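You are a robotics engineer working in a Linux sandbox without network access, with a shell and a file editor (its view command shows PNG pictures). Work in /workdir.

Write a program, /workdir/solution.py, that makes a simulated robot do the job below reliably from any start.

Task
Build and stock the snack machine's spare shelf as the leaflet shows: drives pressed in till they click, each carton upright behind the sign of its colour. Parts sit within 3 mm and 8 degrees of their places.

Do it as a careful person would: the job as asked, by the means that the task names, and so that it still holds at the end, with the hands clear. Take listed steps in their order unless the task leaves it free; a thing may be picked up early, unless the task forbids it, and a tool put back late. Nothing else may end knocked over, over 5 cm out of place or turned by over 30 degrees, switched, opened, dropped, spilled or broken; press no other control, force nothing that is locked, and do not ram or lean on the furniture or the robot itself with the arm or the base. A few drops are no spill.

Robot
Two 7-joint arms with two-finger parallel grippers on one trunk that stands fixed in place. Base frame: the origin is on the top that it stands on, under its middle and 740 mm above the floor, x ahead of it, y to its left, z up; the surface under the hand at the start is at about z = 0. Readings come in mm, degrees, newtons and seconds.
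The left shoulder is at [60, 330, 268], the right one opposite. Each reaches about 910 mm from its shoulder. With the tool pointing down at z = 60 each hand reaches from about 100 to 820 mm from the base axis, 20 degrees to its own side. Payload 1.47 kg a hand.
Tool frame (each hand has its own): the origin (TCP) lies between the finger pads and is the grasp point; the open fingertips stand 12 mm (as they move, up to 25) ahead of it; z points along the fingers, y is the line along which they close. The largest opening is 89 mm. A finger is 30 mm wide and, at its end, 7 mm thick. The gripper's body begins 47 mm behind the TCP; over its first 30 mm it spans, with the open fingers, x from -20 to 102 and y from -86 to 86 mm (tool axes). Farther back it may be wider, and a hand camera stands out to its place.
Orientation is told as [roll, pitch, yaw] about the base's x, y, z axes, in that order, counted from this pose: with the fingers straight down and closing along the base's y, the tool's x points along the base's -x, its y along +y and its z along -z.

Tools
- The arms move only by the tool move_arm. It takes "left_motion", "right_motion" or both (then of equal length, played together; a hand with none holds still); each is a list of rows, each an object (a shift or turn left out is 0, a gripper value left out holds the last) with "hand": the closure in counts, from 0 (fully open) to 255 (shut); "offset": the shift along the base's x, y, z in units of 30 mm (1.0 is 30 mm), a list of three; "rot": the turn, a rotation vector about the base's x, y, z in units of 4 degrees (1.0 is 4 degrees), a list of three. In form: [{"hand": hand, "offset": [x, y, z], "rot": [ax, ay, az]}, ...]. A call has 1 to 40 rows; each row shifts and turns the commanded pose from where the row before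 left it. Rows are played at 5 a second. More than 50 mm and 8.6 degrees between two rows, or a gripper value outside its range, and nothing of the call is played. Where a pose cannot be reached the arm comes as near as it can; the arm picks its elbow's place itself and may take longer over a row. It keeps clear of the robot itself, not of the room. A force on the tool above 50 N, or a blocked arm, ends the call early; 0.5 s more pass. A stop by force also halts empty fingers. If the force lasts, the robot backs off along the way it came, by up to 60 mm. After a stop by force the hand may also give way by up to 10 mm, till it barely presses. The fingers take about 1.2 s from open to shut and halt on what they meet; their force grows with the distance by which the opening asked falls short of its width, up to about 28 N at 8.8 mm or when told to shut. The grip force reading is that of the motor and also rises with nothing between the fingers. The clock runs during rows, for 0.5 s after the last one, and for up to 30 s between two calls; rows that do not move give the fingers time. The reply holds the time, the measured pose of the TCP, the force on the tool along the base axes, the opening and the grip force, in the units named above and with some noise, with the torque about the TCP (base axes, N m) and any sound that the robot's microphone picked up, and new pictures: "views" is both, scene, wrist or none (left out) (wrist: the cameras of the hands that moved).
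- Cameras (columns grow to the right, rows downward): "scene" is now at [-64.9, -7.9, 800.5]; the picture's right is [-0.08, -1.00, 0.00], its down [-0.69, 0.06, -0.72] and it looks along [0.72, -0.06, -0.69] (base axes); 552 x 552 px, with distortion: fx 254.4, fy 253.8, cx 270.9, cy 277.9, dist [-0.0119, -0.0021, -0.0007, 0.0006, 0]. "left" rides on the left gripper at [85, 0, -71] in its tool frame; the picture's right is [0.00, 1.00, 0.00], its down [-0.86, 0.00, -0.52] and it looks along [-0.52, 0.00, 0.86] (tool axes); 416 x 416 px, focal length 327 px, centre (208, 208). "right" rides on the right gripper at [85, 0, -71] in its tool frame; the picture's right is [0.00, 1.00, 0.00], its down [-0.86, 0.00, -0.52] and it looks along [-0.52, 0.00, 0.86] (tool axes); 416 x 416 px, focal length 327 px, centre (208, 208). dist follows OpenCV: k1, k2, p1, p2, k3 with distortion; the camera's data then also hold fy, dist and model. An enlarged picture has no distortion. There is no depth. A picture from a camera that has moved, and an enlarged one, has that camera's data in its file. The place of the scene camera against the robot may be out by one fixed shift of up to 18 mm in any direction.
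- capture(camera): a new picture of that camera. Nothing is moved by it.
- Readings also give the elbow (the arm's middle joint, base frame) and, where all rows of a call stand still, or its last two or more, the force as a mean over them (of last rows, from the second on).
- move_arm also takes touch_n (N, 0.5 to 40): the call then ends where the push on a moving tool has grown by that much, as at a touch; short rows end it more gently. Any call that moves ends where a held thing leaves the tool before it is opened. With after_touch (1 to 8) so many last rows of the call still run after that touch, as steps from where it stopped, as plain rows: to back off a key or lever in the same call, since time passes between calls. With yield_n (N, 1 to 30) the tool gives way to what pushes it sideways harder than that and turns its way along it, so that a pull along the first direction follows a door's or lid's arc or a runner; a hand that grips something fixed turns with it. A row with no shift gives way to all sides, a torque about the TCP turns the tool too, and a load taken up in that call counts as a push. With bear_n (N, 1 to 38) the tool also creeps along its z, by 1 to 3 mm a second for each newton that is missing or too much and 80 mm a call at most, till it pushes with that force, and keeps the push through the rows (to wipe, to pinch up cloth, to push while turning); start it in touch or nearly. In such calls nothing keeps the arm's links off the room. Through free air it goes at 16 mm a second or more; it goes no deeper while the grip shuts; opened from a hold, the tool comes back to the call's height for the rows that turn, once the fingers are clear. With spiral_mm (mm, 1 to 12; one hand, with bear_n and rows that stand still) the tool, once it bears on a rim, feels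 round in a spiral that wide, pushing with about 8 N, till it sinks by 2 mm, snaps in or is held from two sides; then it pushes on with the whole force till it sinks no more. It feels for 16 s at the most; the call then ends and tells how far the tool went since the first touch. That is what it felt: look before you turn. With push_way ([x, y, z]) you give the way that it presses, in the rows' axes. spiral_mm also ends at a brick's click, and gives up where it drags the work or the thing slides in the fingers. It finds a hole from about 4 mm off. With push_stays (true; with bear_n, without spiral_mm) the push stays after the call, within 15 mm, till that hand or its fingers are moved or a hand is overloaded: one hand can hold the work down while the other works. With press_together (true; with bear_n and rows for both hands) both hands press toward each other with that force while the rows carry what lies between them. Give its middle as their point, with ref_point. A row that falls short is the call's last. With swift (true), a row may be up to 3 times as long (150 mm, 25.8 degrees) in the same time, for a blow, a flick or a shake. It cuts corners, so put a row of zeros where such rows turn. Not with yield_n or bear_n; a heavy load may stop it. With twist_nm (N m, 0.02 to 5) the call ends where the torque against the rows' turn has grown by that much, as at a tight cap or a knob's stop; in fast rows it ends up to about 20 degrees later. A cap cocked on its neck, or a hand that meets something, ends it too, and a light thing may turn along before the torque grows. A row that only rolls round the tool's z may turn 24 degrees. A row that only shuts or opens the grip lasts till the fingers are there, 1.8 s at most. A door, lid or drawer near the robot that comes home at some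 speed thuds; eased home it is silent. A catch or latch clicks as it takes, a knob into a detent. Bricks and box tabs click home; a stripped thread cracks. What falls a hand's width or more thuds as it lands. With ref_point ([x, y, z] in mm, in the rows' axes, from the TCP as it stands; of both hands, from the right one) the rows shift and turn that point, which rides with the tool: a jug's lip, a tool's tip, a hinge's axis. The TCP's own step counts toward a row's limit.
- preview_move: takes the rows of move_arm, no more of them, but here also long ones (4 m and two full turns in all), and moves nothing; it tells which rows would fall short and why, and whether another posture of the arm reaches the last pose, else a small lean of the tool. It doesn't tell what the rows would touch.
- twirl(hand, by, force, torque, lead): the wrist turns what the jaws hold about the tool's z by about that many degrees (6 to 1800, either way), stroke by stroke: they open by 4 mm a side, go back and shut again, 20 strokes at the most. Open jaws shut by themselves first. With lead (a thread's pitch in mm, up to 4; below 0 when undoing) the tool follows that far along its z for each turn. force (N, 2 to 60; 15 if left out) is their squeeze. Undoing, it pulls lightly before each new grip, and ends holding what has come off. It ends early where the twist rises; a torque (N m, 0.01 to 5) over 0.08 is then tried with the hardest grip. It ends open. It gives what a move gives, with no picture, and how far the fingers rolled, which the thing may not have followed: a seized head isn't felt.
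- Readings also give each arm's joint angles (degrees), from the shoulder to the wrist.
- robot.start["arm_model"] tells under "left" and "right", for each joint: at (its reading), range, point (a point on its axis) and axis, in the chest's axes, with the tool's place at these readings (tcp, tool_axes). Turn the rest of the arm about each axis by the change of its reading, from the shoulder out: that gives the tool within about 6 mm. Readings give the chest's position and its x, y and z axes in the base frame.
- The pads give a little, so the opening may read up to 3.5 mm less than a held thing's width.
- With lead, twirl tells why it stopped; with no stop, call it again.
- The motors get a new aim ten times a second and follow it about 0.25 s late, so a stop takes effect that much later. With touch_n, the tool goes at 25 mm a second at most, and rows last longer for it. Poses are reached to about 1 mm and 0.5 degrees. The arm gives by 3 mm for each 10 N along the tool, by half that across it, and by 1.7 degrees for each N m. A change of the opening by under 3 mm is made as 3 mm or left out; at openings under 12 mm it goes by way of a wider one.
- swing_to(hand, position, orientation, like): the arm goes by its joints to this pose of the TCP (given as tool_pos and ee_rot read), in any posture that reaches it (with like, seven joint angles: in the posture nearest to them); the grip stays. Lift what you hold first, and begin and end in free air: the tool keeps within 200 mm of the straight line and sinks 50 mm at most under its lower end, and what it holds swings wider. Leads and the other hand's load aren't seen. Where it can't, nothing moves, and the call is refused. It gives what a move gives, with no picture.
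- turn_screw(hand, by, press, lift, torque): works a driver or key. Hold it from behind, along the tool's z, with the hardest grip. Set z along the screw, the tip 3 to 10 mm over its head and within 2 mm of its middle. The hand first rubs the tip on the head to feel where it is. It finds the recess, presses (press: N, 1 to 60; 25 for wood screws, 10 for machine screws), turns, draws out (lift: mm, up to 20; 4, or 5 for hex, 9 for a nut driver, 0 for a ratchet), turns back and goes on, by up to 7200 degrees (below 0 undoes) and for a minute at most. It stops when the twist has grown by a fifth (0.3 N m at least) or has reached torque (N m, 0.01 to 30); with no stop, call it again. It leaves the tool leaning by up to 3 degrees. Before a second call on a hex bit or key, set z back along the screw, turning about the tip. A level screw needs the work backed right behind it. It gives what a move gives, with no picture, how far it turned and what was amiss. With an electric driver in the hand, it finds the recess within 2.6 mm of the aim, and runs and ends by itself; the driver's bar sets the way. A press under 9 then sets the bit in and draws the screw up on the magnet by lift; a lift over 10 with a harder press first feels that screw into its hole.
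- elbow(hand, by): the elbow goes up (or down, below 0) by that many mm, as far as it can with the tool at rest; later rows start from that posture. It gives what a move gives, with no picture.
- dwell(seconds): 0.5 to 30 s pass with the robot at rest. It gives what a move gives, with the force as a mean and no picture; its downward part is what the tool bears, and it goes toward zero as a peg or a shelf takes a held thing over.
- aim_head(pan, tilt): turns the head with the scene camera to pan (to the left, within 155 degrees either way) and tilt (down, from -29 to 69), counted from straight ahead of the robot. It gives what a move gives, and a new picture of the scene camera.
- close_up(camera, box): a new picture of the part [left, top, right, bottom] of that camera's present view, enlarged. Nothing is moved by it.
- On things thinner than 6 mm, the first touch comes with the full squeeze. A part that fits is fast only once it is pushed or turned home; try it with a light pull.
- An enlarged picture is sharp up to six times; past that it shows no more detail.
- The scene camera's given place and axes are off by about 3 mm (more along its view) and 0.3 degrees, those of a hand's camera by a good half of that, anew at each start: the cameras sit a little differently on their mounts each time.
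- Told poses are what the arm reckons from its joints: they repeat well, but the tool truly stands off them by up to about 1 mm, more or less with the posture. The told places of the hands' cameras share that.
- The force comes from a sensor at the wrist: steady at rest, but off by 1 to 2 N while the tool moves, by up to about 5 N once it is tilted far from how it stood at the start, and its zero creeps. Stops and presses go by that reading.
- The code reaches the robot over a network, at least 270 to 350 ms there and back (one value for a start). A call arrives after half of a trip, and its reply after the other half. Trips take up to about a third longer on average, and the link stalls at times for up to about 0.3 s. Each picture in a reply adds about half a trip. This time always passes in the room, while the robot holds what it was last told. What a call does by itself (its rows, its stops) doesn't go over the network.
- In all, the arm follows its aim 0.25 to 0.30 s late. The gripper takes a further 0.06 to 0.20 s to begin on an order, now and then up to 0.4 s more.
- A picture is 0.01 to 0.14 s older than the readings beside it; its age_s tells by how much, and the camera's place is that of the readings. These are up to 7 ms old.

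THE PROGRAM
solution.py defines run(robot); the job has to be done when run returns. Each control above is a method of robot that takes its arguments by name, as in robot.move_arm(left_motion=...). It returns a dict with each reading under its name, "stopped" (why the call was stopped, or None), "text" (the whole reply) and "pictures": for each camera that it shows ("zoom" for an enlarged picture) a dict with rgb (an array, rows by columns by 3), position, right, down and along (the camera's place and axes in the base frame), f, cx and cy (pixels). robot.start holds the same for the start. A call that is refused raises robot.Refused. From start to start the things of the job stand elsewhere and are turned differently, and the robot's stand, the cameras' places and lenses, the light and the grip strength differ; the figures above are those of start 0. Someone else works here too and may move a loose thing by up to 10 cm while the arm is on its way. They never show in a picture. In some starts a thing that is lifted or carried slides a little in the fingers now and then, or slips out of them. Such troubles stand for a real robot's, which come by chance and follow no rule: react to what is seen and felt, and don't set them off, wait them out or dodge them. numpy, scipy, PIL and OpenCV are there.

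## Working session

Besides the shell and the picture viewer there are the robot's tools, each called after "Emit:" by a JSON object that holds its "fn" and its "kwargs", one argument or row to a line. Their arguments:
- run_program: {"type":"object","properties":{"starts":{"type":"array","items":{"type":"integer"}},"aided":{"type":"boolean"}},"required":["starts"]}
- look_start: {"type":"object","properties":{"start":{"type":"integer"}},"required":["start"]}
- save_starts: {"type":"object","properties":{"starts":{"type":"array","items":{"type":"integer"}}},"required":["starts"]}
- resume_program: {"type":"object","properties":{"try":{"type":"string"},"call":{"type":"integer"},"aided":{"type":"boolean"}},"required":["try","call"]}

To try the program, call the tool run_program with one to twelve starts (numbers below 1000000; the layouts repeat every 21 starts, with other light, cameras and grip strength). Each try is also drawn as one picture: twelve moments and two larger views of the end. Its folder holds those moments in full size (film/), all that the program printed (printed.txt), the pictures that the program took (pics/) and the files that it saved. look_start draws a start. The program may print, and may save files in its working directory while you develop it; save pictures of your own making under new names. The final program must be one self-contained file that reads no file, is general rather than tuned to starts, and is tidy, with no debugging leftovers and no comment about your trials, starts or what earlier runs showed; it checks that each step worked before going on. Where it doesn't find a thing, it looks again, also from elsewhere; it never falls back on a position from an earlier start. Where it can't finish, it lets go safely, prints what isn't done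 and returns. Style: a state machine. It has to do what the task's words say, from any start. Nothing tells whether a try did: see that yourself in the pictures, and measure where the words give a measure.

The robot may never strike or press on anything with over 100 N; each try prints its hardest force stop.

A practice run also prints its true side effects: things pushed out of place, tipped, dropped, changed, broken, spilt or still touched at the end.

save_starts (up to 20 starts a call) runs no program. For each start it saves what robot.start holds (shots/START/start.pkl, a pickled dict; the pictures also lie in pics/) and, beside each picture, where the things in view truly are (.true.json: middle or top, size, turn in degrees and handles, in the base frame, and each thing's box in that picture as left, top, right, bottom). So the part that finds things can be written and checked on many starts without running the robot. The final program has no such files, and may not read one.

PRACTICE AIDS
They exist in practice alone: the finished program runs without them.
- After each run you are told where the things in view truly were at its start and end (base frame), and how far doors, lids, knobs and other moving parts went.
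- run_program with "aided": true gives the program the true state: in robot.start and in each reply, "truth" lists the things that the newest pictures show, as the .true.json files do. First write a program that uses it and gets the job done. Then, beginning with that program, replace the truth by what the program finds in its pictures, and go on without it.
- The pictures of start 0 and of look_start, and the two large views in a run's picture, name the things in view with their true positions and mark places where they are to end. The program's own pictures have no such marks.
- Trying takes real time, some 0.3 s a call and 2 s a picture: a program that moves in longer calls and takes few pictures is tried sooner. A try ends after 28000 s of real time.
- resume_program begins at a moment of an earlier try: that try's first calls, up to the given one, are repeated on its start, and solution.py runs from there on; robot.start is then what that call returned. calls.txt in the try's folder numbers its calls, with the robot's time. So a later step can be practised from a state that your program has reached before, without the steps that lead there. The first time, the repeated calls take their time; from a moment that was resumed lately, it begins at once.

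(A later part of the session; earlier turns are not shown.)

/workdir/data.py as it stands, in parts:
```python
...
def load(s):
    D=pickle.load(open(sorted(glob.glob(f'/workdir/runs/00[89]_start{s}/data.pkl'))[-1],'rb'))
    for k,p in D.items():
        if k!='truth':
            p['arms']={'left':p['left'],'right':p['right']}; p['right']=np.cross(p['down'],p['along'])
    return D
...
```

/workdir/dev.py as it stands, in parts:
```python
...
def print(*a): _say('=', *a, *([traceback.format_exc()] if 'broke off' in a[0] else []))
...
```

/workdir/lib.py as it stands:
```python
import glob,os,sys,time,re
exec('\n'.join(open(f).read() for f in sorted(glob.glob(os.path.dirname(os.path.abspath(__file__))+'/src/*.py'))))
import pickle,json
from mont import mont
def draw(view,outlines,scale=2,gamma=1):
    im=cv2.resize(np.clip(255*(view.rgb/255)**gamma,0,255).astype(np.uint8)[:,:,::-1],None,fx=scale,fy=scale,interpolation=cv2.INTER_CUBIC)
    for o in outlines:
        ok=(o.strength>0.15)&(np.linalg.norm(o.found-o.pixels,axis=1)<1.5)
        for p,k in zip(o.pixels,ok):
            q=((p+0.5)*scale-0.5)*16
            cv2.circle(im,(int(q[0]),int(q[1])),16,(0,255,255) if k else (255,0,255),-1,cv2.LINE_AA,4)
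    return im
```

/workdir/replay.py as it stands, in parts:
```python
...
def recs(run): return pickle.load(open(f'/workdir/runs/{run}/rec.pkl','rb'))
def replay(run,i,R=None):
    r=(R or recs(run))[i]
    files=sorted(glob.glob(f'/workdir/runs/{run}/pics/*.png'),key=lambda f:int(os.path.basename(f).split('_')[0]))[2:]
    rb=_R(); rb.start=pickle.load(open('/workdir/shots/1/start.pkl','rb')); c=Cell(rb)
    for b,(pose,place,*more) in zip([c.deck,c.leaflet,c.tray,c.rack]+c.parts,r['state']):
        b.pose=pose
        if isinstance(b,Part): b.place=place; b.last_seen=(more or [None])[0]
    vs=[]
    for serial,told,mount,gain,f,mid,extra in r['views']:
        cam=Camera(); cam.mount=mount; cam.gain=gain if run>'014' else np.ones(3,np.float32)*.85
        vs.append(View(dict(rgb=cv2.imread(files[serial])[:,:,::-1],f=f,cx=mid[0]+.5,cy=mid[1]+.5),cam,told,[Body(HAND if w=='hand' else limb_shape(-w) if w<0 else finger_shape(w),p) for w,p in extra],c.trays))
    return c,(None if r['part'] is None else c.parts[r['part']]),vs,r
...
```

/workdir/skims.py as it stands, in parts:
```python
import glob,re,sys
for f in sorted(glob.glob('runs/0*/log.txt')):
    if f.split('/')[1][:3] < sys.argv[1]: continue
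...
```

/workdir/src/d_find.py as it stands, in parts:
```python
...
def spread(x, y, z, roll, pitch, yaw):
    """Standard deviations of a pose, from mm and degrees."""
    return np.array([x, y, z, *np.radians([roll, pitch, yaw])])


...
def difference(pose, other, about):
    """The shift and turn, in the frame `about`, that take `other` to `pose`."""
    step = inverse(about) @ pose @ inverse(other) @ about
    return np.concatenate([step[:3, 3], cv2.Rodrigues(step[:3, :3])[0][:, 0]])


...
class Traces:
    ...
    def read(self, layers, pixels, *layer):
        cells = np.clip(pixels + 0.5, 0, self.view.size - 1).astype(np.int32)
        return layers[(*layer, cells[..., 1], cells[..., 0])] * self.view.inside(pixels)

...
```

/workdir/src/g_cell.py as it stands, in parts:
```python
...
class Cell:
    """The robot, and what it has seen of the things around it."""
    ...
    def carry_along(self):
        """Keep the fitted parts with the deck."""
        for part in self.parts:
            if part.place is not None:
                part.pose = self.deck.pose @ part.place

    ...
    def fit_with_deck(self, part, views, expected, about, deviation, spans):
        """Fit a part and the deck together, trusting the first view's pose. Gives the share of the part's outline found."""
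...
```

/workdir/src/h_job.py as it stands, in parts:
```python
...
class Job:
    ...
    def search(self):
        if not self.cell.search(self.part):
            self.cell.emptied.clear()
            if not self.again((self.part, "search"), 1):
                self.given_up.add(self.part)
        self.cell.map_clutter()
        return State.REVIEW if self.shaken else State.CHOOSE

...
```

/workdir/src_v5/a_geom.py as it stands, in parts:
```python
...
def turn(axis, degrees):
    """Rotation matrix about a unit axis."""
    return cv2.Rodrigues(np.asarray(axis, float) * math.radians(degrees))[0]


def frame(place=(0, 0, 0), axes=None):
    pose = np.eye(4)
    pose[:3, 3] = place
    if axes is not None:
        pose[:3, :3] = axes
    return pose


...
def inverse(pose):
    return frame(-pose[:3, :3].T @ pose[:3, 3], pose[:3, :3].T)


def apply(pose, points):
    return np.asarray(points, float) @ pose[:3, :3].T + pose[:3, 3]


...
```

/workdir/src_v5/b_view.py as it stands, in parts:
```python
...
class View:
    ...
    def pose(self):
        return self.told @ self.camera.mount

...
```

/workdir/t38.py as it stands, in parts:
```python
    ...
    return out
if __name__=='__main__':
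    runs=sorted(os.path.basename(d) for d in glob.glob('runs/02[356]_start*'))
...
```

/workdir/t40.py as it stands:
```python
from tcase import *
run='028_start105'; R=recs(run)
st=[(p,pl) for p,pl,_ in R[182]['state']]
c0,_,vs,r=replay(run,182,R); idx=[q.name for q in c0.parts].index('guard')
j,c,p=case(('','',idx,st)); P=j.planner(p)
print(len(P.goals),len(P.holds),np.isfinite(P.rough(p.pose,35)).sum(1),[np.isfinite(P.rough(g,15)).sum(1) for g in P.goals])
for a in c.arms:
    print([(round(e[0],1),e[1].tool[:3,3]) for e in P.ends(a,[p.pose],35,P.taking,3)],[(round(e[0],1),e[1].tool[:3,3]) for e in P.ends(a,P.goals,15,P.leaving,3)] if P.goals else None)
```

```bash
cd /workdir && sed -i "s/j,c,p=case(('','',idx,st)); P=/st[4+idx]=(next(s for s in (R[k]['state'][4+idx][0] for k in range(176,200)) if s is not None),None)\nj,c,p=case(('','',idx,st)); print(p.pose.round(2)); P=/" t40.py && python t40.py; sed -n 1,80p src/c_things.py | grep -n -i -A22 "^PLACES\|def deck_shape" | head -60
```

```text
10:PLACES = {"drive": [flat(x, 64.2, SEAT, 0) for x in LANES],
11-          "pusher": [flat(x, -2.3, SEAT, 0) for x in LANES],
12-          "divider": [flat(k * LANE_PITCH, 13.1, SEAT, 90) for k in (-1.5, -0.5, 0.5, 1.5)],
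13-          "guard": [flat(0, -63.1, SEAT, 0)],
14-          "sign": [flat(x, -88.2, SEAT, 0) for x in LANES],
15-          "carton": [flat(x, -40.0, SEAT, 0) for x in LANES]}
16-BUILD_ORDER = ("drive", "pusher", "divider", "guard", "sign", "carton")
17-
18-# Slots of the rack tray, in its own frame.
19-RACKS = {"divider": [flat(-70, y, TRAY_TOP, 0) for y in (90, 30, -30, -90)],
20-         "guard": [flat(50, 0, TRAY_TOP, 90)],
21-         "sign": [flat(110, y, TRAY_TOP, 90) for y in (85, 0, -85)]}
22-
23-
24-# The leaflet's sheet in the frame of its stand: x to the reader's right, y up the sheet.
25-BOARD = frame((0, 0, 4), np.column_stack([Y, turn(Y, -30) @ Z, turn(Y, -30) @ X]))
26-PLAN_PANEL = ((75, 205), (10, 90))  # the part of the sheet that shows the finished shelf from above
27-
28-
29:def deck_shape():
30-    pieces = [("plate", box((-137.5, 137.5), (-95, 95), (3.5, TOP)))]
31-    walls = socket(0, -63.1, (251.4, 5.2), 2.5, TOP, 9, 1.5)
32-    for x in LANES:
33-        walls += socket(x, 64.2, (45.3, 31.3), 3, TOP, 8, 1.5) + socket(x, -88.2, (52.2, 4.8), 2.6, TOP, 10, 1.5)
34-        peg = np.vstack([block((x, 2, 11.2), (12, 20, 10.4)), block((x, 2, 19), (7, 15, 0))[::2]])
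35-        pieces += [("black", peg), ("black", box((x - 5, x + 5), (-56, 45), (TOP, TOP + 0.2)))]
36-    for place in PLACES["divider"]:
37-        walls += socket(place[0, 3], 13.1, (4.2, 131.6), 2.5, TOP, 11, 1.5)
38-    return Shape(pieces + [("rim", wall) for wall in walls])
39-
40-
41-def rack_tray_shape():
42-    pieces = [box((-150, 150), (-135, 135), (0, TRAY_TOP))]
43-    for kind, inner in (("divider", (134, 7)), ("guard", (254, 8)), ("sign", (54, 7))):
44-        for slot in RACKS[kind]:
45-            pieces += [apply(slot, wall) for wall in socket(0, 0, inner, 2, 0, 8, 0.1)]
46-    return Shape([("wood", points) for points in pieces])
47-
48-
49-def drive_shape():
50-    ring = [(11.6 * math.cos(a), 11.6 * math.sin(a), z) for a in np.arange(12) * math.pi / 6 for z in (34, 39)]
51-    return Shape([("black", box((-22, 22), (-15, 15), (0, 34), bevel=1.1)), ("gear", ring)])Traceback (most recent call last):
  File "/workdir/t40.py", line 5, in <module>
    st[4+idx]=(next(s for s in (R[k]['state'][4+idx][0] for k in range(176,200)) if s is not None),None)
               ~~~~^^^^^^^^^^^^^^^^^^^^^^^^^^^^^^^^^^^^^^^^^^^^^^^^^^^^^^^^^^^^^^^^^^^^^^^^^^^^^^^
StopIteration
```

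```bash
cd /workdir && grep -E "sits_right r[0-9]+ (guard|[a-z]+ sign|divider|pusher|[a-z]+ carton)" runs/02[3-8]_*/log.txt | grep -E "tilt ([3-9]|[1-9][0-9]) " | sed -E 's/runs\///; s/\/log.txt//; s/ +/ /g; s/\[ /[/g' | awk '{print}' | cut -c1-150 | grep -v divider; echo; grep -E "sits_right r[0-9]+ divider" runs/02[3-8]_*/log.txt | grep -E "tilt ([3-9]|[1-9][0-9]) " | sed -E 's/runs\///; s/\/log.txt//; s/ +/ /g; s/\[ /[/g' | awk '{print $1,$5,$7,$8,$(NF-2)}' | tr '\n' ';'; grep -cE "sits_right r[0-9]+ (guard|[a-z]+ sign)" runs/02[3-8]_*/log.txt | awk -F: '{s+=$2}END{print s}'
```

```text
025_start86:[1727 #710] sits_right r170 guard True 0.57 off [-0.1 1.3 -0. -1.5 -0.1 -0. ] | err [0.6 -2.2 -0.3] tilt 9 yaw 179.0
025_start86:[1727 #710] sits_right r171 red sign True 0.63 off [-0.2 2.9 0. -2.8 -0. -0.2] | err [1.2 -2.3 -0.3] tilt 8 yaw 179.0
025_start86:[1727 #710] sits_right r172 green sign True 0.77 off [0. 3.4 -0. -0.7 0.1 0.1] | err [0.3 -1.4 -0.3] tilt 8 yaw 179.0
025_start86:[2085 #790] sits_right r192 guard True 0.59 off [-0.1 1.4 -0. -1.3 -0.2 -0. ] | err [0.5 -2.2 -0.3] tilt 9 yaw 179.0
025_start86:[2085 #790] sits_right r193 red sign True 0.63 off [-0.2 3.1 0. -2.1 0. -0.1] | err [1.1 -2.4 -0.3] tilt 8 yaw 179.0
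025_start86:[2085 #790] sits_right r194 green sign False 0.81 off [0. 3.6 0. -0.1 0.1 0.2] | err [0.2 -1.6 -0.3] tilt 8 yaw 179.0
025_start86:[2096 #794] sits_right r195 green sign True 0.61 off [0.1 0.5 0. -1. -0. 0.2] | err [-0.3 -1.4 -0.3] tilt 8 yaw 179.0
025_start88:[2694 #1184] sits_right r324 pusher False 0.09 off [0.2 -0.2 -0. 0.1 -0.1 0. ] | err [-10.1 36.2 -6.3] tilt 38 yaw 20.0
025_start88:[2703 #1188] sits_right r325 pusher False 0.06 off [0.5 -0.1 0. -0.2 0.1 0.3] | err [-10.5 36.4 -6.3] tilt 38 yaw 20.0
025_start99:[1232 #564] sits_right r165 guard True 0.99 off [-0.1 3.2 0. -4.3 0.5 0.1] | err [0.7 -1.7 -0.3] tilt 9 yaw -176.0
025_start99:[2169 #1017] sits_right r285 pusher False 0.12 off [-0.4 -1.7 -0.1 -2.3 0.2 0.1] | err [-7.1 26.6 -3.2] tilt 56 yaw 5.0
025_start99:[2188 #1024] sits_right r286 pusher False 0.14 off [0.9 1.1 -0.1 3.6 -0.1 0.7] | err [-7.4 27.2 -3.2] tilt 56 yaw 5.0
025_start99:[2188 #1024] sits_right r290 guard False 0.99 off [-0.4 3.5 -0. -4.4 0.2 0. ] | err [0.6 -1.7 -0.3] tilt 10 yaw -176.0
025_start99:[2208 #1030] sits_right r291 guard True 0.57 off [0.4 1.8 -0.1 -1.8 -0.4 -1.4] | err [0.9 -2.1 -0.3] tilt 10 yaw -176.0
025_start99:[2472 #1151] sits_right r331 guard True 1.0 off [-0.3 3.5 -0. -4.3 0.1 0. ] | err [0.9 -1.5 -0.3] tilt 9 yaw -176.0
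025_start99:[2533 #1177] sits_right r352 guard False 1.0 off [-0.4 3.7 -0. -3.5 0.2 -0. ] | err [0.8 -1.4 -0.3] tilt 9 yaw -176.0
025_start99:[2545 #1181] sits_right r353 guard True 0.61 off [-0.1 1.6 -0. -0.8 -0.1 -0.3] | err [0.9 -2. -0.3] tilt 9 yaw -176.0
028_start105:[1615 #713] sits_right r170 guard False 0.59 off [0.4 -4.4 -0.2 1. 0.1 -0. ] | err [-0.1 2.6 -0.3] tilt 9 yaw 77.0
028_start105:[1626 #717] sits_right r171 guard False 0.28 off [0.4 -1.2 0.1 1. -2.2 -0.3] | err [-0.4 2. -0.3] tilt 9 yaw 77.0
028_start105:[1626 #717] sits_right r174 blue sign True 0.66 off [-0.5 3. -0.2 -0.4 -0.5 0.1] | err [-0.6 -2.1 -0.3] tilt 8 yaw -103.0
028_start105:[1918 #843] sits_right r214 blue sign False 0.52 off [-0.2 -0.4 0. -0. 0. 0.2] | err [-0.4 -1.7 -0.3] tilt 8 yaw -103.0
028_start105:[1929 #847] sits_right r215 blue sign True 0.76 off [-0.7 0. 0. -0.3 0.1 0. ] | err [-0.1 -1.8 -0.3] tilt 8 yaw -103.0
028_start105:[2357 #996] sits_right r263 blue sign True 0.75 off [0.1 -0.2 0. -0. 0.1 0.1] | err [-0.4 -1.8 -0.3] tilt 8 yaw -103.0

023_start63:[880 divider 0.92 off 7;023_start63:[1827 divider 0.92 off 7;023_start63:[2429 divider 0.9 off 14;023_start64:[1301 divider 0.56 off 7;025_start88:[2703 divider 0.88 off 7;025_start88:[2849 divider 0.93 off 7;025_start89:[988 divider 0.76 off 7;025_start89:[1102 divider 0.81 off 7;025_start89:[1580 divider 0.82 off 7;025_start89:[1648 divider 0.76 off 7;025_start99:[784 divider 0.84 off 7;025_start99:[1232 divider 0.92 off 7;025_start99:[2188 divider 0.84 off 7;025_start99:[2472 divider 0.96 off 7;025_start99:[2533 divider 0.93 off 7;026_start91:[942 divider 0.87 off 7;026_start91:[1431 divider 0.93 off 7;026_start97:[581 divider 0.76 off 7;026_start97:[704 divider 0.79 off 7;026_start97:[801 divider 0.71 off 7;026_start97:[1214 divider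 0.83 off 7;028_start103:[745 divider 0.73 off 7;028_start103:[1086 divider 0.89 off 7;028_start103:[1363 divider 0.88 off 7;028_start103:[1563 divider 0.81 off 7;028_start116:[1778 divider 0.9 off 7;028_start116:[1839 divider 0.88 off 7;028_start116:[1921 divider 0.89 off 7;383
```

```bash
cd /workdir && cat > t41.py <<'EOF'
from replay import *
import multiprocessing as mp
IN_PLAY=spread(0.8,0.5,0.4,3,1,0.7)
def work(run):
    R=recs(run); out=[]; log=open(f'runs/{run}/log.txt').read()
    for i,r in enumerate(R):
        if r['name']!='sits_right' or not r['views']: continue
        m=re.search(r'sits_right r%d [a-z ]+ (True|False) (\S+) .*tilt (\d+) '%i,log)
        if not m: continue
        tilt=int(m[3])
        if r['part'] is None or not 6<=r['part']<=13 or (tilt<3 and i%3): continue
        c,p,vs,_=replay(run,i,R)
        if not p.kind.thin: continue
        deck=c.deck.pose; res=[]
        for lean in (0,8,-8):
            c.deck.pose=deck; c.carry_along(); foot=p.pose@frame(3*Z)
            s=c.fit_with_deck(p,vs,foot@frame(axes=turn(X,lean))@frame(-3*Z),foot,IN_PLAY,(4,3,2.5))
            place=c.deck.pose@p.place; off=difference(p.pose,place,place@frame(3*Z))*(1,1,1,57,57,57)
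            top=apply(inverse(place)@p.pose,Z*p.shape.high[2])[1]
            res.append((s,top,off))
        out.append((run,i,p.kind.name,tilt,len(vs),m[1],float(m[2]),res))
    return out
if __name__=='__main__':
    print([p.name for p in Cell(type('R',(),dict(start=pickle.load(open('shots/1/start.pkl','rb'))))).parts])
    runs=sorted(os.path.basename(d) for d in glob.glob('runs/02[3568]_start*'))
    with mp.Pool(2) as P: A=sum(P.map(work,runs,1),[])
    pickle.dump(A,open('lean.pkl','wb')); print(len(A))
EOF
time OMP_NUM_THREADS=1 timeout 570 python t41.py; python - <<'EOF'
import pickle,numpy as np
A=pickle.load(open('/workdir/lean.pkl','rb'))
for a in A:
    if a[3]>=3: print(a[0][:3]+a[0][9:],a[1],a[2][:4],'t',a[3],'n',a[4],' '.join('%.2f/%.1f'%r[:2] for r in a[7]))
EOF
```

```text
['drive', 'drive', 'drive', 'pusher', 'pusher', 'pusher', 'divider', 'divider', 'divider', 'divider', 'guard', 'red sign', 'green sign', 'blue sign', 'red carton', 'green carton', 'blue carton']
313
02363 111 divi t 7 n 2 0.93/-1.4 0.85/-4.0 0.95/9.8
02363 200 divi t 7 n 2 0.93/-1.1 0.85/-4.1 0.89/9.9
02363 288 divi t 14 n 2 0.95/-4.9 0.95/-5.4 0.92/2.9
02364 151 divi t 7 n 2 0.56/-1.9 0.87/-5.5 0.31/6.1
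02586 170 guar t 9 n 2 0.55/1.8 0.31/-2.4 1.00/5.2
02586 171 sign t 8 n 2 0.10/-0.2 0.10/-3.8 1.00/3.8
02586 172 sign t 8 n 2 1.00/3.7 0.20/-3.4 1.00/3.8
02586 192 guar t 9 n 2 0.60/1.8 0.31/-2.5 1.00/5.1
02586 193 sign t 8 n 2 0.67/-2.9 0.10/-3.7 0.98/3.8
02586 194 sign t 8 n 2 0.17/-1.2 0.25/-3.5 1.00/3.9
02586 195 sign t 8 n 2 0.62/0.8 0.58/-5.1 1.00/4.1
02588 108 guar t 180 n 3 0.99/0.2 0.34/-0.7 0.22/4.0
02588 141 guar t 180 n 2 0.92/0.3 0.93/0.2 0.72/1.1
02588 160 guar t 180 n 2 0.92/0.4 0.92/0.3 0.93/0.5
02588 328 divi t 7 n 2 0.95/-2.9 0.89/-5.4 0.70/3.2
02588 330 guar t 180 n 2 0.47/0.1 0.46/-0.1 0.17/4.7
02588 331 guar t 180 n 2 0.85/0.2 0.29/-5.4 0.85/0.2
02588 354 divi t 7 n 2 0.97/-3.4 0.96/-5.5 0.69/3.2
02588 356 guar t 180 n 2 0.96/0.3 0.97/0.1 0.29/3.4
02589 110 divi t 7 n 2 0.85/1.5 0.96/-4.7 0.86/1.7
02589 128 divi t 7 n 2 0.87/1.5 0.96/-4.7 0.88/1.6
02589 182 divi t 7 n 2 0.91/1.8 0.96/-4.5 0.92/2.0
02589 199 divi t 7 n 2 0.96/1.6 0.98/-4.5 0.94/1.8
02599 112 divi t 7 n 3 0.78/-0.5 0.97/-5.3 0.14/4.6
02599 163 divi t 7 n 2 0.91/-2.1 0.92/-5.3 0.27/7.7
02599 165 guar t 9 n 2 1.00/5.0 0.18/-3.2 1.00/5.1
02599 287 divi t 7 n 2 0.84/-2.1 0.93/-5.3 0.35/7.6
02599 290 guar t 10 n 2 0.74/4.5 0.28/-3.0 1.00/5.0
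02599 291 guar t 10 n 2 0.40/2.0 0.16/-3.5 0.96/5.0
02599 328 divi t 7 n 2 0.94/-2.1 0.88/-5.3 0.34/7.8
02599 331 guar t 9 n 2 1.00/4.9 0.39/-2.8 0.98/5.0
02599 349 divi t 7 n 2 0.75/-2.3 0.92/-5.4 0.33/7.5
02599 352 guar t 9 n 2 1.00/4.9 0.52/-3.1 1.00/4.9
02599 353 guar t 9 n 2 0.62/1.8 0.24/-4.6 0.99/4.9
02691 124 divi t 7 n 2 0.90/0.3 0.51/-3.8 0.91/5.3
02691 192 divi t 7 n 2 0.90/0.3 0.50/-3.9 0.91/5.3
02697 70 divi t 7 n 3 0.81/0.1 0.95/-5.2 0.51/5.6
02697 85 divi t 7 n 2 0.90/-2.0 0.84/-5.0 0.15/4.5
02697 99 divi t 7 n 2 0.85/-2.0 0.79/-5.0 0.10/4.8
02697 164 divi t 7 n 2 0.92/-1.9 0.89/-5.1 0.08/7.0
028100 163 guar t 180 n 3 0.96/0.0 0.96/-0.4 0.13/4.1
028100 172 guar t 180 n 2 0.95/-0.1 0.96/-0.2 0.96/-0.0
028100 192 guar t 180 n 2 0.96/-0.1 0.96/-0.3 0.96/-0.1
028100 211 guar t 180 n 2 0.94/-0.1 0.95/-0.2 0.94/0.0
028101 132 guar t 180 n 3 0.97/-0.3 0.95/-0.4 0.28/3.6
028101 154 guar t 180 n 2 0.96/-0.4 0.96/-0.5 0.96/-0.4
028103 78 divi t 7 n 3 0.67/0.5 0.95/-5.4 0.23/9.1
028103 117 divi t 7 n 2 0.90/-1.5 0.95/-6.1 0.14/4.0
028103 155 divi t 7 n 2 0.84/-1.6 0.94/-6.1 0.27/9.8
028103 190 divi t 7 n 2 0.88/-1.7 0.95/-6.3 0.15/8.6
028105 170 guar t 9 n 2 0.90/-4.8 0.91/-4.8 0.50/2.7
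028105 171 guar t 9 n 2 0.19/-0.8 0.86/-4.7 0.03/4.1
028105 174 sign t 8 n 2 0.91/3.1 0.10/-3.5 0.93/3.2
028105 214 sign t 8 n 2 0.50/-0.3 0.51/-1.0 0.96/3.1
028105 215 sign t 8 n 2 0.76/0.1 0.60/-5.5 0.97/3.2
028105 263 sign t 8 n 2 0.73/-0.2 0.47/-0.8 0.92/3.1
028115 113 guar t 180 n 3 0.95/-0.5 0.96/-0.5 0.19/4.1
028115 122 guar t 180 n 2 0.96/-0.2 0.97/-0.3 0.97/-0.0
028115 140 guar t 180 n 2 0.96/-0.2 0.96/-0.3 0.96/-0.1
028115 152 guar t 180 n 2 0.94/-0.2 0.94/-0.3 0.94/-0.0
028115 169 guar t 180 n 2 0.95/0.2 0.96/-0.1 0.96/0.3
028115 182 guar t 180 n 2 0.97/0.2 0.98/-0.1 0.98/0.3
028115 195 guar t 180 n 2 0.97/0.1 0.98/-0.1 0.96/0.3
028115 209 guar t 180 n 2 0.96/0.2 0.98/-0.1 0.95/0.3
028116 216 divi t 7 n 2 0.89/-1.3 0.98/-5.4 0.93/2.5
028116 234 divi t 7 n 2 0.89/-1.4 0.97/-5.5 0.90/2.5
028116 256 divi t 7 n 2 0.90/-1.3 0.98/-5.4 0.89/2.4
real	3m25.797s
user	6m16.536s
sys	0m1.219s
```

```bash
cd /workdir; wc src/*.py; cat src/h_job.py
```

```text
   219    965   8411 src/a_geom.py
   228   1454  12264 src/b_view.py
   192   1376   9826 src/c_things.py
   460   3274  26196 src/d_find.py
   295   1761  14896 src/e_arm.py
   368   2666  21112 src/f_plan.py
   425   2759  23237 src/g_cell.py
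   439   2209  21206 src/h_job.py
  2626  16464 137148 total


# ---------------------------------------------------------------- the job

State = enum.Enum("State", "SURVEY READ_LEAFLET COUNT_PARTS CHOOSE SEARCH NUDGE APPROACH GRASP HAND_OVER "
                           "CARRY_OVER ALIGN INSERT PRESS RELEASE PRESS_HOME CHECK PUT_BACK LOST REVIEW LET_GO FINISH DONE")


class Job:
    """The state machine: each state is a method that does one step, checks it and names the next state."""

    TRIES = 12  # takings of one part before it is given up
    DITHER = ((0, 0), (0, 0), (1.5, 0), (-1.5, 0), (0, 1.5), (0, -1.5))  # aims of one part's tries to go in

    def __init__(self, robot):
        self.cell = Cell(robot)
        self.lanes = None
        self.part, self.carry, self.push, self.place = None, None, None, None
        self.origin, self.first_grip, self.gripped, self.witness = None, None, None, None
        self.tries, self.misses = collections.Counter(), 0
        self.shunned, self.given_up = collections.defaultdict(set), set()
        self.shaken = False  # whether the shelf may have been disturbed since it was last looked over
        self.second_round = False  # whether the parts that were given up are having their last chance

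    def run(self):
        state = State.SURVEY
        while state is not State.DONE:
            state = self.step(state)

    def step(self, state):
        try:
            return getattr(self, state.name.lower())()
        except Exception as trouble:
            print(f"{state.name} broke off: {trouble!r}")
            if state is State.FINISH:
                return State.DONE
            return State.FINISH if state is State.LET_GO else State.LET_GO

    @property
    def arm(self):
        return self.carry.arm

    def again(self, what, limit):
        """Count one more try of something; false once it has had its share."""
        self.tries[what] += 1
        return self.tries[what] <= limit

    def goal(self):
        return self.cell.deck.pose @ self.place if self.carry.final else self.carry.target

    def still_held(self):
        return self.arm.width > max(1.2, self.gripped - 3)

    # ---- getting to know the table

    def survey(self):
        cell = self.cell
        views = cell.overview()
        cell.spot_deck(views)
        cell.spot_leaflet()
        seen = cell.deck.pose
        if cell.calibrate_hand(cell.right) and cell.calibrate_hand(cell.left) and cell.calibrate_head(views, seen):
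            cell.tray.pose, cell.rack.pose = cell.trays_seen = cell.spot_trays(views)
            return State.READ_LEAFLET
        return State.SURVEY if self.again("survey", 3) else State.FINISH

    def read_leaflet(self):
        cell, tries = self.cell, self.tries["leaflet"]
        panel = apply(cell.leaflet.pose @ BOARD, (np.mean(PLAN_PANEL[0]) - 70, np.mean(PLAN_PANEL[1]) + 50, 0))
        view = cell.look_at(cell.left, panel, 380 - 40 * tries, 180 - 20 * tries, -15)
        if view and fit(cell.leaflet, [view], [TABLE], LYING_FLAT, spans=(8, 5, 3)) > 0.2:
            self.lanes = read_lanes(view, cell.leaflet)
        if self.lanes:
            print("lanes from left to right:", ", ".join(self.lanes))
            for arm in cell.arms:
                arm.chain.keep_off()
            return State.COUNT_PARTS
        cell.overview()
        cell.spot_leaflet()
        return State.READ_LEAFLET if self.again("leaflet", 3) else State.FINISH

    def count_parts(self):
        for tray in (self.cell.rack, self.cell.tray):
            self.cell.inspect(tray)
        self.cell.map_clutter()
        return State.CHOOSE

    def search(self):
        if not self.cell.search(self.part):
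            self.cell.emptied.clear()
            if not self.again((self.part, "search"), 1):
                self.given_up.add(self.part)
        self.cell.map_clutter()
        return State.REVIEW if self.shaken else State.CHOOSE

    # ---- choosing what to do next

    def places_for(self, part):
        """The places that the part may go to and on which nothing else lies, in the base frame."""
        cell, places = self.cell, PLACES[part.kind.name]
        if part.colour in self.lanes:
            places = [places[self.lanes.index(part.colour)]]
        taken = [other.place[:3, 3] for other in cell.parts if other.place is not None]
        loose = Relief([other for other in cell.parts if other.place is None and other.pose is not None and other is not part])
        return [cell.deck.pose @ place @ flip for place in places for flip in part.kind.flips
                if all(np.linalg.norm(place[:3, 3] - spot) > 5 for spot in taken)
                and not loose.under(apply(cell.deck.pose @ place, part.shape.skin), 3).any()]

    def planner(self, part):
        """A part for which no way was found twice over is planned for as if only the job's things lay about."""
        cell = self.cell
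        clutter = cell.clutter * (Relief([part]).heights == 0) if self.tries[part, "plan"] < 2 else 0.0
        spots = sorted(itertools.product(range(350, 651, 30), range(-520, 581, 30)),
                       key=lambda spot: math.dist(spot, part.centre[:2]) + math.dist(spot, cell.deck.centre[:2]))
        return Planner(part, cell.arms, Relief(cell.bodies(part), clutter), self.places_for(part), spots, self.shunned[part])

    def todo(self):
        """The parts of the first step that isn't done."""
        todo = [part for part in self.cell.parts if part.place is None and part not in self.given_up]
        step = min((BUILD_ORDER.index(part.kind.name) for part in todo), default=0)
        return [part for part in todo if part.kind.name == BUILD_ORDER[step]]

    def note_if_in_place(self, part):
        """A part may have fallen into its place, or not have left it."""
        for place in self.places_for(part):
            off = difference(part.pose, place, place @ frame(part.shape.centre))
            if np.linalg.norm(off[:2]) < 2 and abs(off[2]) < 3 and np.linalg.norm(off[3:]) < math.radians(5):
                part.pose, part.place = place, inverse(self.cell.deck.pose) @ place
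        return part.place is not None

    def best_carry(self, planners):
        for carries, limit in ((1, Planner.GOOD_ENOUGH), (3, math.inf)):
            plans = [(planner.part, planner.plan(planner.part.pose, carries)) for planner in planners]
            plans = [(part, carry) for part, carry in plans if carry and carry.cost < limit]
            if plans:
                self.part, self.carry = min(plans, key=lambda plan: plan[1].cost)
                self.place = inverse(self.cell.deck.pose) @ (self.carry.relay or self.carry).target
                return True
        return False

    def choose(self):
        cell = self.cell
        for part in cell.parts:
            if part.place is None and part.pose is not None and (not part.kind.thin or part in self.given_up):
                self.note_if_in_place(part)
            if part.kind.name == "drive" and part.place is not None and not part.latched and self.again((part, "press"), 2):
                self.part = part
                return State.PRESS_HOME
        todo = self.todo()
        if not todo:
            return State.REVIEW
        self.part = next((part for part in todo if part.pose is None), None)
        if self.part:
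            return State.SEARCH
        fallen = [part for part in todo if part.last_seen is not None]
        for group in (fallen, [part for part in todo if part not in fallen]):
            planners = [self.planner(part) for part in group]
            if self.best_carry(planners):
                return State.APPROACH
            if any(self.note_if_in_place(part) for part in group):
                return State.CHOOSE
            for planner in planners:
                self.part, self.push = planner.part, planner.nudge(planner.part.pose)
                if self.push and self.again((self.part, "nudge"), 5):
                    return State.NUDGE
        self.part = (fallen + todo)[0]
        self.part.lose()
        self.shunned[self.part].clear()
        if not self.again((self.part, "plan"), 2):
            self.given_up.add(self.part)
        return State.CHOOSE

    def nudge(self):
        """Push a lying plate into the open with the shut fingertips."""
        cell, part, (arm, start, shift) = self.cell, self.part, self.push
        if cell.travel(arm, start, 0, stay_up=True):
            near = shifted(start, 8 * Z)
            arm.follow(straight(arm.aim, near, 5) + straight(near, shifted(start, -1.2 * Z), 1.5), touch_n=2.5)
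            if arm.is_at(start):
                arm.move(shifted(arm.aim, shift), 5, touch_n=7)
                part.pose = shifted(part.pose, arm.pose[:3, 3] - start[:3, 3])
            arm.move(cell.aloft(arm, arm.aim), 30)
        part.lose()
        self.shunned[part].clear()
        return State.CHOOSE

    # ---- taking a part

    def approach(self):
        """Hover over the part and see that it still lies as planned."""
        cell, arm, part = self.cell, self.arm, self.part
        if not self.again((part, "approach"), 3 * self.TRIES) or self.tries[part] >= self.TRIES:
            self.given_up.add(part)
            return State.CHOOSE
        planned = part.pose
        tool = planned @ self.carry.hold.tool
        if not cell.travel(arm, shifted(tool, 10 * way_out(tool)), self.carry.take_opening, stay_up=True):
            self.shunned[part].add(self.carry.hold)
            return State.CHOOSE
        seen_once = self.tries[part, "approach"] == 1 and not part.kind.thin
        if not cell.confirm(part, cell.views_of(part, arm), 0.8 if seen_once else 0.5):
            part.lose()
            return State.CHOOSE
        moved = np.linalg.norm(part.vertices - apply(planned, part.shape.vertices), axis=1).max()
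        return State.CHOOSE if moved > 5 else State.GRASP

    def withdraw(self):
        """Lift the open fingers off a part."""
        arm = self.arm
        clear = shifted(arm.aim, 35 * way_out(arm.aim))
        arm.follow(straight(arm.aim, clear, 12) + straight(clear, self.cell.aloft(arm, clear), 30))

    def pinch(self, arm, hold):
        """Shut the fingers on the part; if they have it, it is this arm's load from now on."""
        for opening in (hold.width - 9, 0) if hold.skims else (0,):
            arm.set_opening(opening)
            if not max(1.2, hold.width - 3.5) < arm.width < hold.width + (6 if hold.skims else 3):
                return False
        off = difference(inverse(arm.pose) @ self.part.pose, inverse(hold.tool), np.eye(4))
        arm.held, arm.grip = self.part, nudged(np.eye(4), off * (1, 0, 1, 0, 1, 0)) @ inverse(hold.tool)
        self.first_grip, self.gripped, self.misses, self.part.latched = arm.grip, arm.width, 0, False
        return True

    def grasp(self):
        cell, arm, part, hold = self.cell, self.arm, self.part, self.carry.hold
        self.tries[part] += 1
        tool, slot, on_deck = part.pose @ hold.tool, cell.slot_of(part), cell.is_over_deck(part)
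        self.shaken |= on_deck
        near = shifted(tool, 35 * way_out(tool))
        arm.move(shifted(near, Z * max(0, arm.aim[2, 3] - near[2, 3])))
        way = straight(arm.aim, near, 5) + straight(near, tool, 5)
        touched = arm.follow(way + (straight(tool, tool @ frame(9 * Z), 1.5) if hold.skims else []), touch_n=4)["stopped"]
        if hold.skims:
            there = apply(inverse(tool), arm.pose[:3, 3])[2] > -1.5
        else:
            there = not touched and arm.is_at(tool, 3)
        if there:
            cell.emptied += [] if slot is None else [slot]
            if self.pinch(arm, hold):
                self.origin = None if on_deck and not self.carry.relay else arm.pose
                arm.move(shifted(arm.aim, 15 * Z), 5)
                return State.LOST if not self.still_held() else State.HAND_OVER if self.carry.relay else State.CARRY_OVER
            arm.set_opening(self.carry.take_opening)
        if not there or hold.skims:
            self.shunned[part].add(hold)
        self.withdraw()
        part.lose()
        return State.CHOOSE

    def hand_over(self):
        """Hold the part out, and let the other hand take it by its faces."""
        cell, giver, relay = self.cell, self.arm, self.carry.relay
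        taker, back = relay.arm, frame(-STAND_OFF * Z)
        met = (cell.travel(giver, self.carry.target @ inverse(giver.grip)) and self.still_held()
               and cell.travel(taker, self.part.pose @ relay.hold.tool @ back, relay.take_opening))
        if not met or not self.still_held():
            return State.LOST
        tool = self.part.pose @ relay.hold.tool
        taker.move(tool, 5, touch_n=3)
        if taker.is_at(tool, 4) and self.pinch(taker, relay.hold):
            giver.held = None
            giver.set_opening(self.carry.leave_opening)
            giver.move(giver.aim @ back, 15)
            self.carry, self.origin = relay, None
            return State.CARRY_OVER
        self.shunned[self.part].add(relay.hold)
        taker.set_opening(relay.take_opening)
        taker.move(tool @ back, 15)
        return State.PUT_BACK if self.still_held() else State.LOST

    def carry_over(self):
        """Bring the part over its goal."""
        cell, arm = self.cell, self.arm
        if not (self.still_held() and cell.travel(arm, self.goal() @ inverse(arm.grip), stay_up=True)):
            return State.LOST
        self.witness = cell.post_witness(arm, self.goal()) if self.part.kind.thin and self.still_held() else None
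        return State.ALIGN if self.still_held() else State.LOST

    # ---- putting it down

    def align(self):
        """Measure the part against its goal, first from high up and then from just over the rim."""
        cell, arm, part = self.cell, self.arm, self.part
        rise = part.kind.rim + 8 if self.carry.final else 25
        for _ in range(4):
            views = cell.views_of(part, arm, self.witness)
            if not self.still_held():
                return State.LOST
            if self.carry.final and not cell.follow_deck(views[:1]):
                return State.CARRY_OVER if self.again("deck", 6) and cell.find_deck() else State.PUT_BACK
            cell.sight_load(arm, views, self.first_grip)
            hover = shifted(self.goal() @ inverse(arm.grip), Z * rise)
            if arm.is_at(hover, 4):
                return State.INSERT
            arm.move(shifted(hover, Z * max(0, arm.aim[2, 3] - hover[2, 3])))
            if arm.move(hover, 5, touch_n=4)["stopped"] and self.still_held():
                arm.move(shifted(arm.aim, 15 * Z))
        return State.PUT_BACK

    def insert(self):
        arm, part, final = self.arm, self.part, self.carry.final
        aside = self.cell.deck.pose[:3, :2] @ self.DITHER[self.misses]
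        seat = shifted(self.goal() @ inverse(arm.grip), aside)
        arm.aim, self.cell.sounds = arm.pose, ""
        arm.move(shifted(seat, Z * (arm.aim[2, 3] - seat[2, 3])))
        arm.move(shifted(seat, -Z * 14), 2.5, touch_n=8 if final else 3)
        if not self.still_held():
            return State.LOST
        if arm.pose[2, 3] - seat[2, 3] < (10 if not final else 2 if part.kind.thin else 4):
            return State.PRESS if final and part.kind.name == "drive" else State.RELEASE
        arm.move(shifted(seat, Z * (max(arm.pose[2, 3] - seat[2, 3], part.kind.rim) + 8)), 5)
        self.misses += 1
        return State.ALIGN if self.misses < len(self.DITHER) else State.PUT_BACK

    def push_down(self, arm, force):
        """Push on the drive with this force, and listen for its click."""
        arm.move(shifted(arm.aim, -1.5 * force * Z), 1.6, touch_n=force)
        self.part.latched = self.cell.sounds.rfind("snap") > self.cell.sounds.rfind("pop")

    def press(self):
        """Push the drive home while it is still in the fingers."""
        self.push_down(self.arm, 24)
        return State.RELEASE

    def release(self):
        arm, part = self.arm, self.part
        arm.set_opening(self.carry.leave_opening)
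        arm.held, part.pose = None, self.goal()
        part.place = self.place if self.carry.final else None
        self.withdraw()
        return State.CHECK

    def press_home(self):
        """Press on a drive's top with shut fingers, harder each time, till it clicks."""
        cell, part = self.cell, self.part
        point = apply(part.pose, Z * (part.shape.high[2] + tip_length(0)))
        relief = Relief(cell.bodies(part))
        tools = [(arm, frame(point, part.pose[:3, :3] @ tool_axes(yaw))) for arm in cell.arms for yaw in range(0, 360, 45)]
        arm, top = min(tools, key=lambda option: option[0].strain(option[1]) - option[0].sign * point[1] / 500
                       + relief.tightness(apply(option[1], gripper_points(0, 0))))
        if cell.travel(arm, top, 0, stay_up=True):
            cell.sounds = ""
            arm.move(shifted(top, 15 * Z), 20)
            arm.move(shifted(top, -5 * Z), 2.5, touch_n=4)
            for force in (26, 32, 38):
                if not part.latched:
                    self.push_down(arm, force)
            arm.move(cell.aloft(arm, top), 20)
        return State.CHOOSE

    def check(self):
        cell, part = self.cell, self.part
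        views = cell.views_of(part, self.arm, self.witness)
        if not self.carry.final:
            if not cell.confirm(part, views):
                part.lose()
        else:
            cell.follow_deck(views[:1])
            right = cell.sits_right(part, views)
            if not right and not (self.witness and self.again((part, "witnessed wrong"), 1)):
                right = cell.sits_right(part, cell.look_closer(part))
            if right:
                print(part.name, "is in its place")
            else:
                part.lose()
        return State.REVIEW if self.shaken and part.pose is not None else State.CHOOSE

    def put_back(self):
        """Set down a part that won't go in, or that hangs loosely in the fingers: where it came from, or on a free spot."""
        cell, arm = self.cell, self.arm
        self.shunned[self.part].add(self.carry.hold)
        self.shaken |= cell.is_over_deck(self.part)
        tool = cell.free_spot(arm, self.goal()) if self.origin is None else self.origin
        cell.travel(arm, shifted(tool, 40 * Z))
        arm.move(shifted(tool, -3 * Z), 3, touch_n=3)
        arm.set_opening(self.carry.take_opening)
        return self.let_be()

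    def lost(self):
        if self.arm.width > 1.2:
            return State.PUT_BACK
        print(self.part.name, "slipped out of the fingers")
        self.shaken |= self.cell.is_over_deck(self.part)
        return self.let_be()

    def let_be(self):
        """Leave a part that has to be looked for anew; it may be back in the slot that it came from."""
        self.cell.emptied = [slot for slot in self.cell.emptied if math.dist(slot[:2, 3], self.part.centre[:2]) > 25]
        self.arm.held = None
        self.withdraw()
        self.part.lose()
        return State.CHOOSE

    # ---- the end

    def review(self):
        """Look the whole shelf over; what isn't in its place any more is done again."""
        cell, self.shaken = self.cell, False
        views = cell.look_round(cell.deck.centre + 30 * Z, 330, 45)
        if not (views and cell.follow_deck(views)) and cell.find_deck():
            views = cell.look_round(cell.deck.centre + 30 * Z, 330, 45)
        wrong = [part for part in cell.parts if part.place is not None and not part.latched and not cell.is_covered(part)
                 and not cell.sits_right(part, views) and not cell.sits_right(part, cell.look_closer(part))]
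        for part in wrong:
            part.lose()
        if self.given_up and not self.todo() and not self.second_round:
            self.second_round, self.tries, self.given_up = True, collections.Counter(), set()
            self.shunned.clear()
        return State.CHOOSE if self.todo() and self.again("review", 10) else State.FINISH

    def let_go(self):
        """After a step that broke off: set down what is held, clear the hands and go on if that makes sense."""
        cell = self.cell
        for arm in cell.arms:
            arm.aim = arm.pose
            if arm.held:
                tool = cell.free_spot(arm, arm.held.pose)
                cell.travel(arm, shifted(tool, 25 * Z))
                arm.move(shifted(tool, -15 * Z), 3, touch_n=3)
                arm.set_opening(arm.width + 14)
                arm.held.lose()
                arm.held = None
            arm.move(cell.aloft(arm, arm.aim), 20)
        if self.part:
            self.tries[self.part] += 2
        return State.CHOOSE if self.lanes and self.again("trouble", 5) else State.FINISH

    def finish(self):
        faults = [f"{part.name} is not in its place" for part in self.cell.parts if part.place is None]
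        faults += ["a drive did not click" for part in self.cell.parts
                   if part.kind.name == "drive" and part.place is not None and not part.latched]
        print("not done: " + "; ".join(faults) if faults else "the shelf is built and stocked")
        for arm in self.cell.arms:
            self.cell.park(arm)
        return State.DONE


def run(robot):
    Job(robot).run()
```

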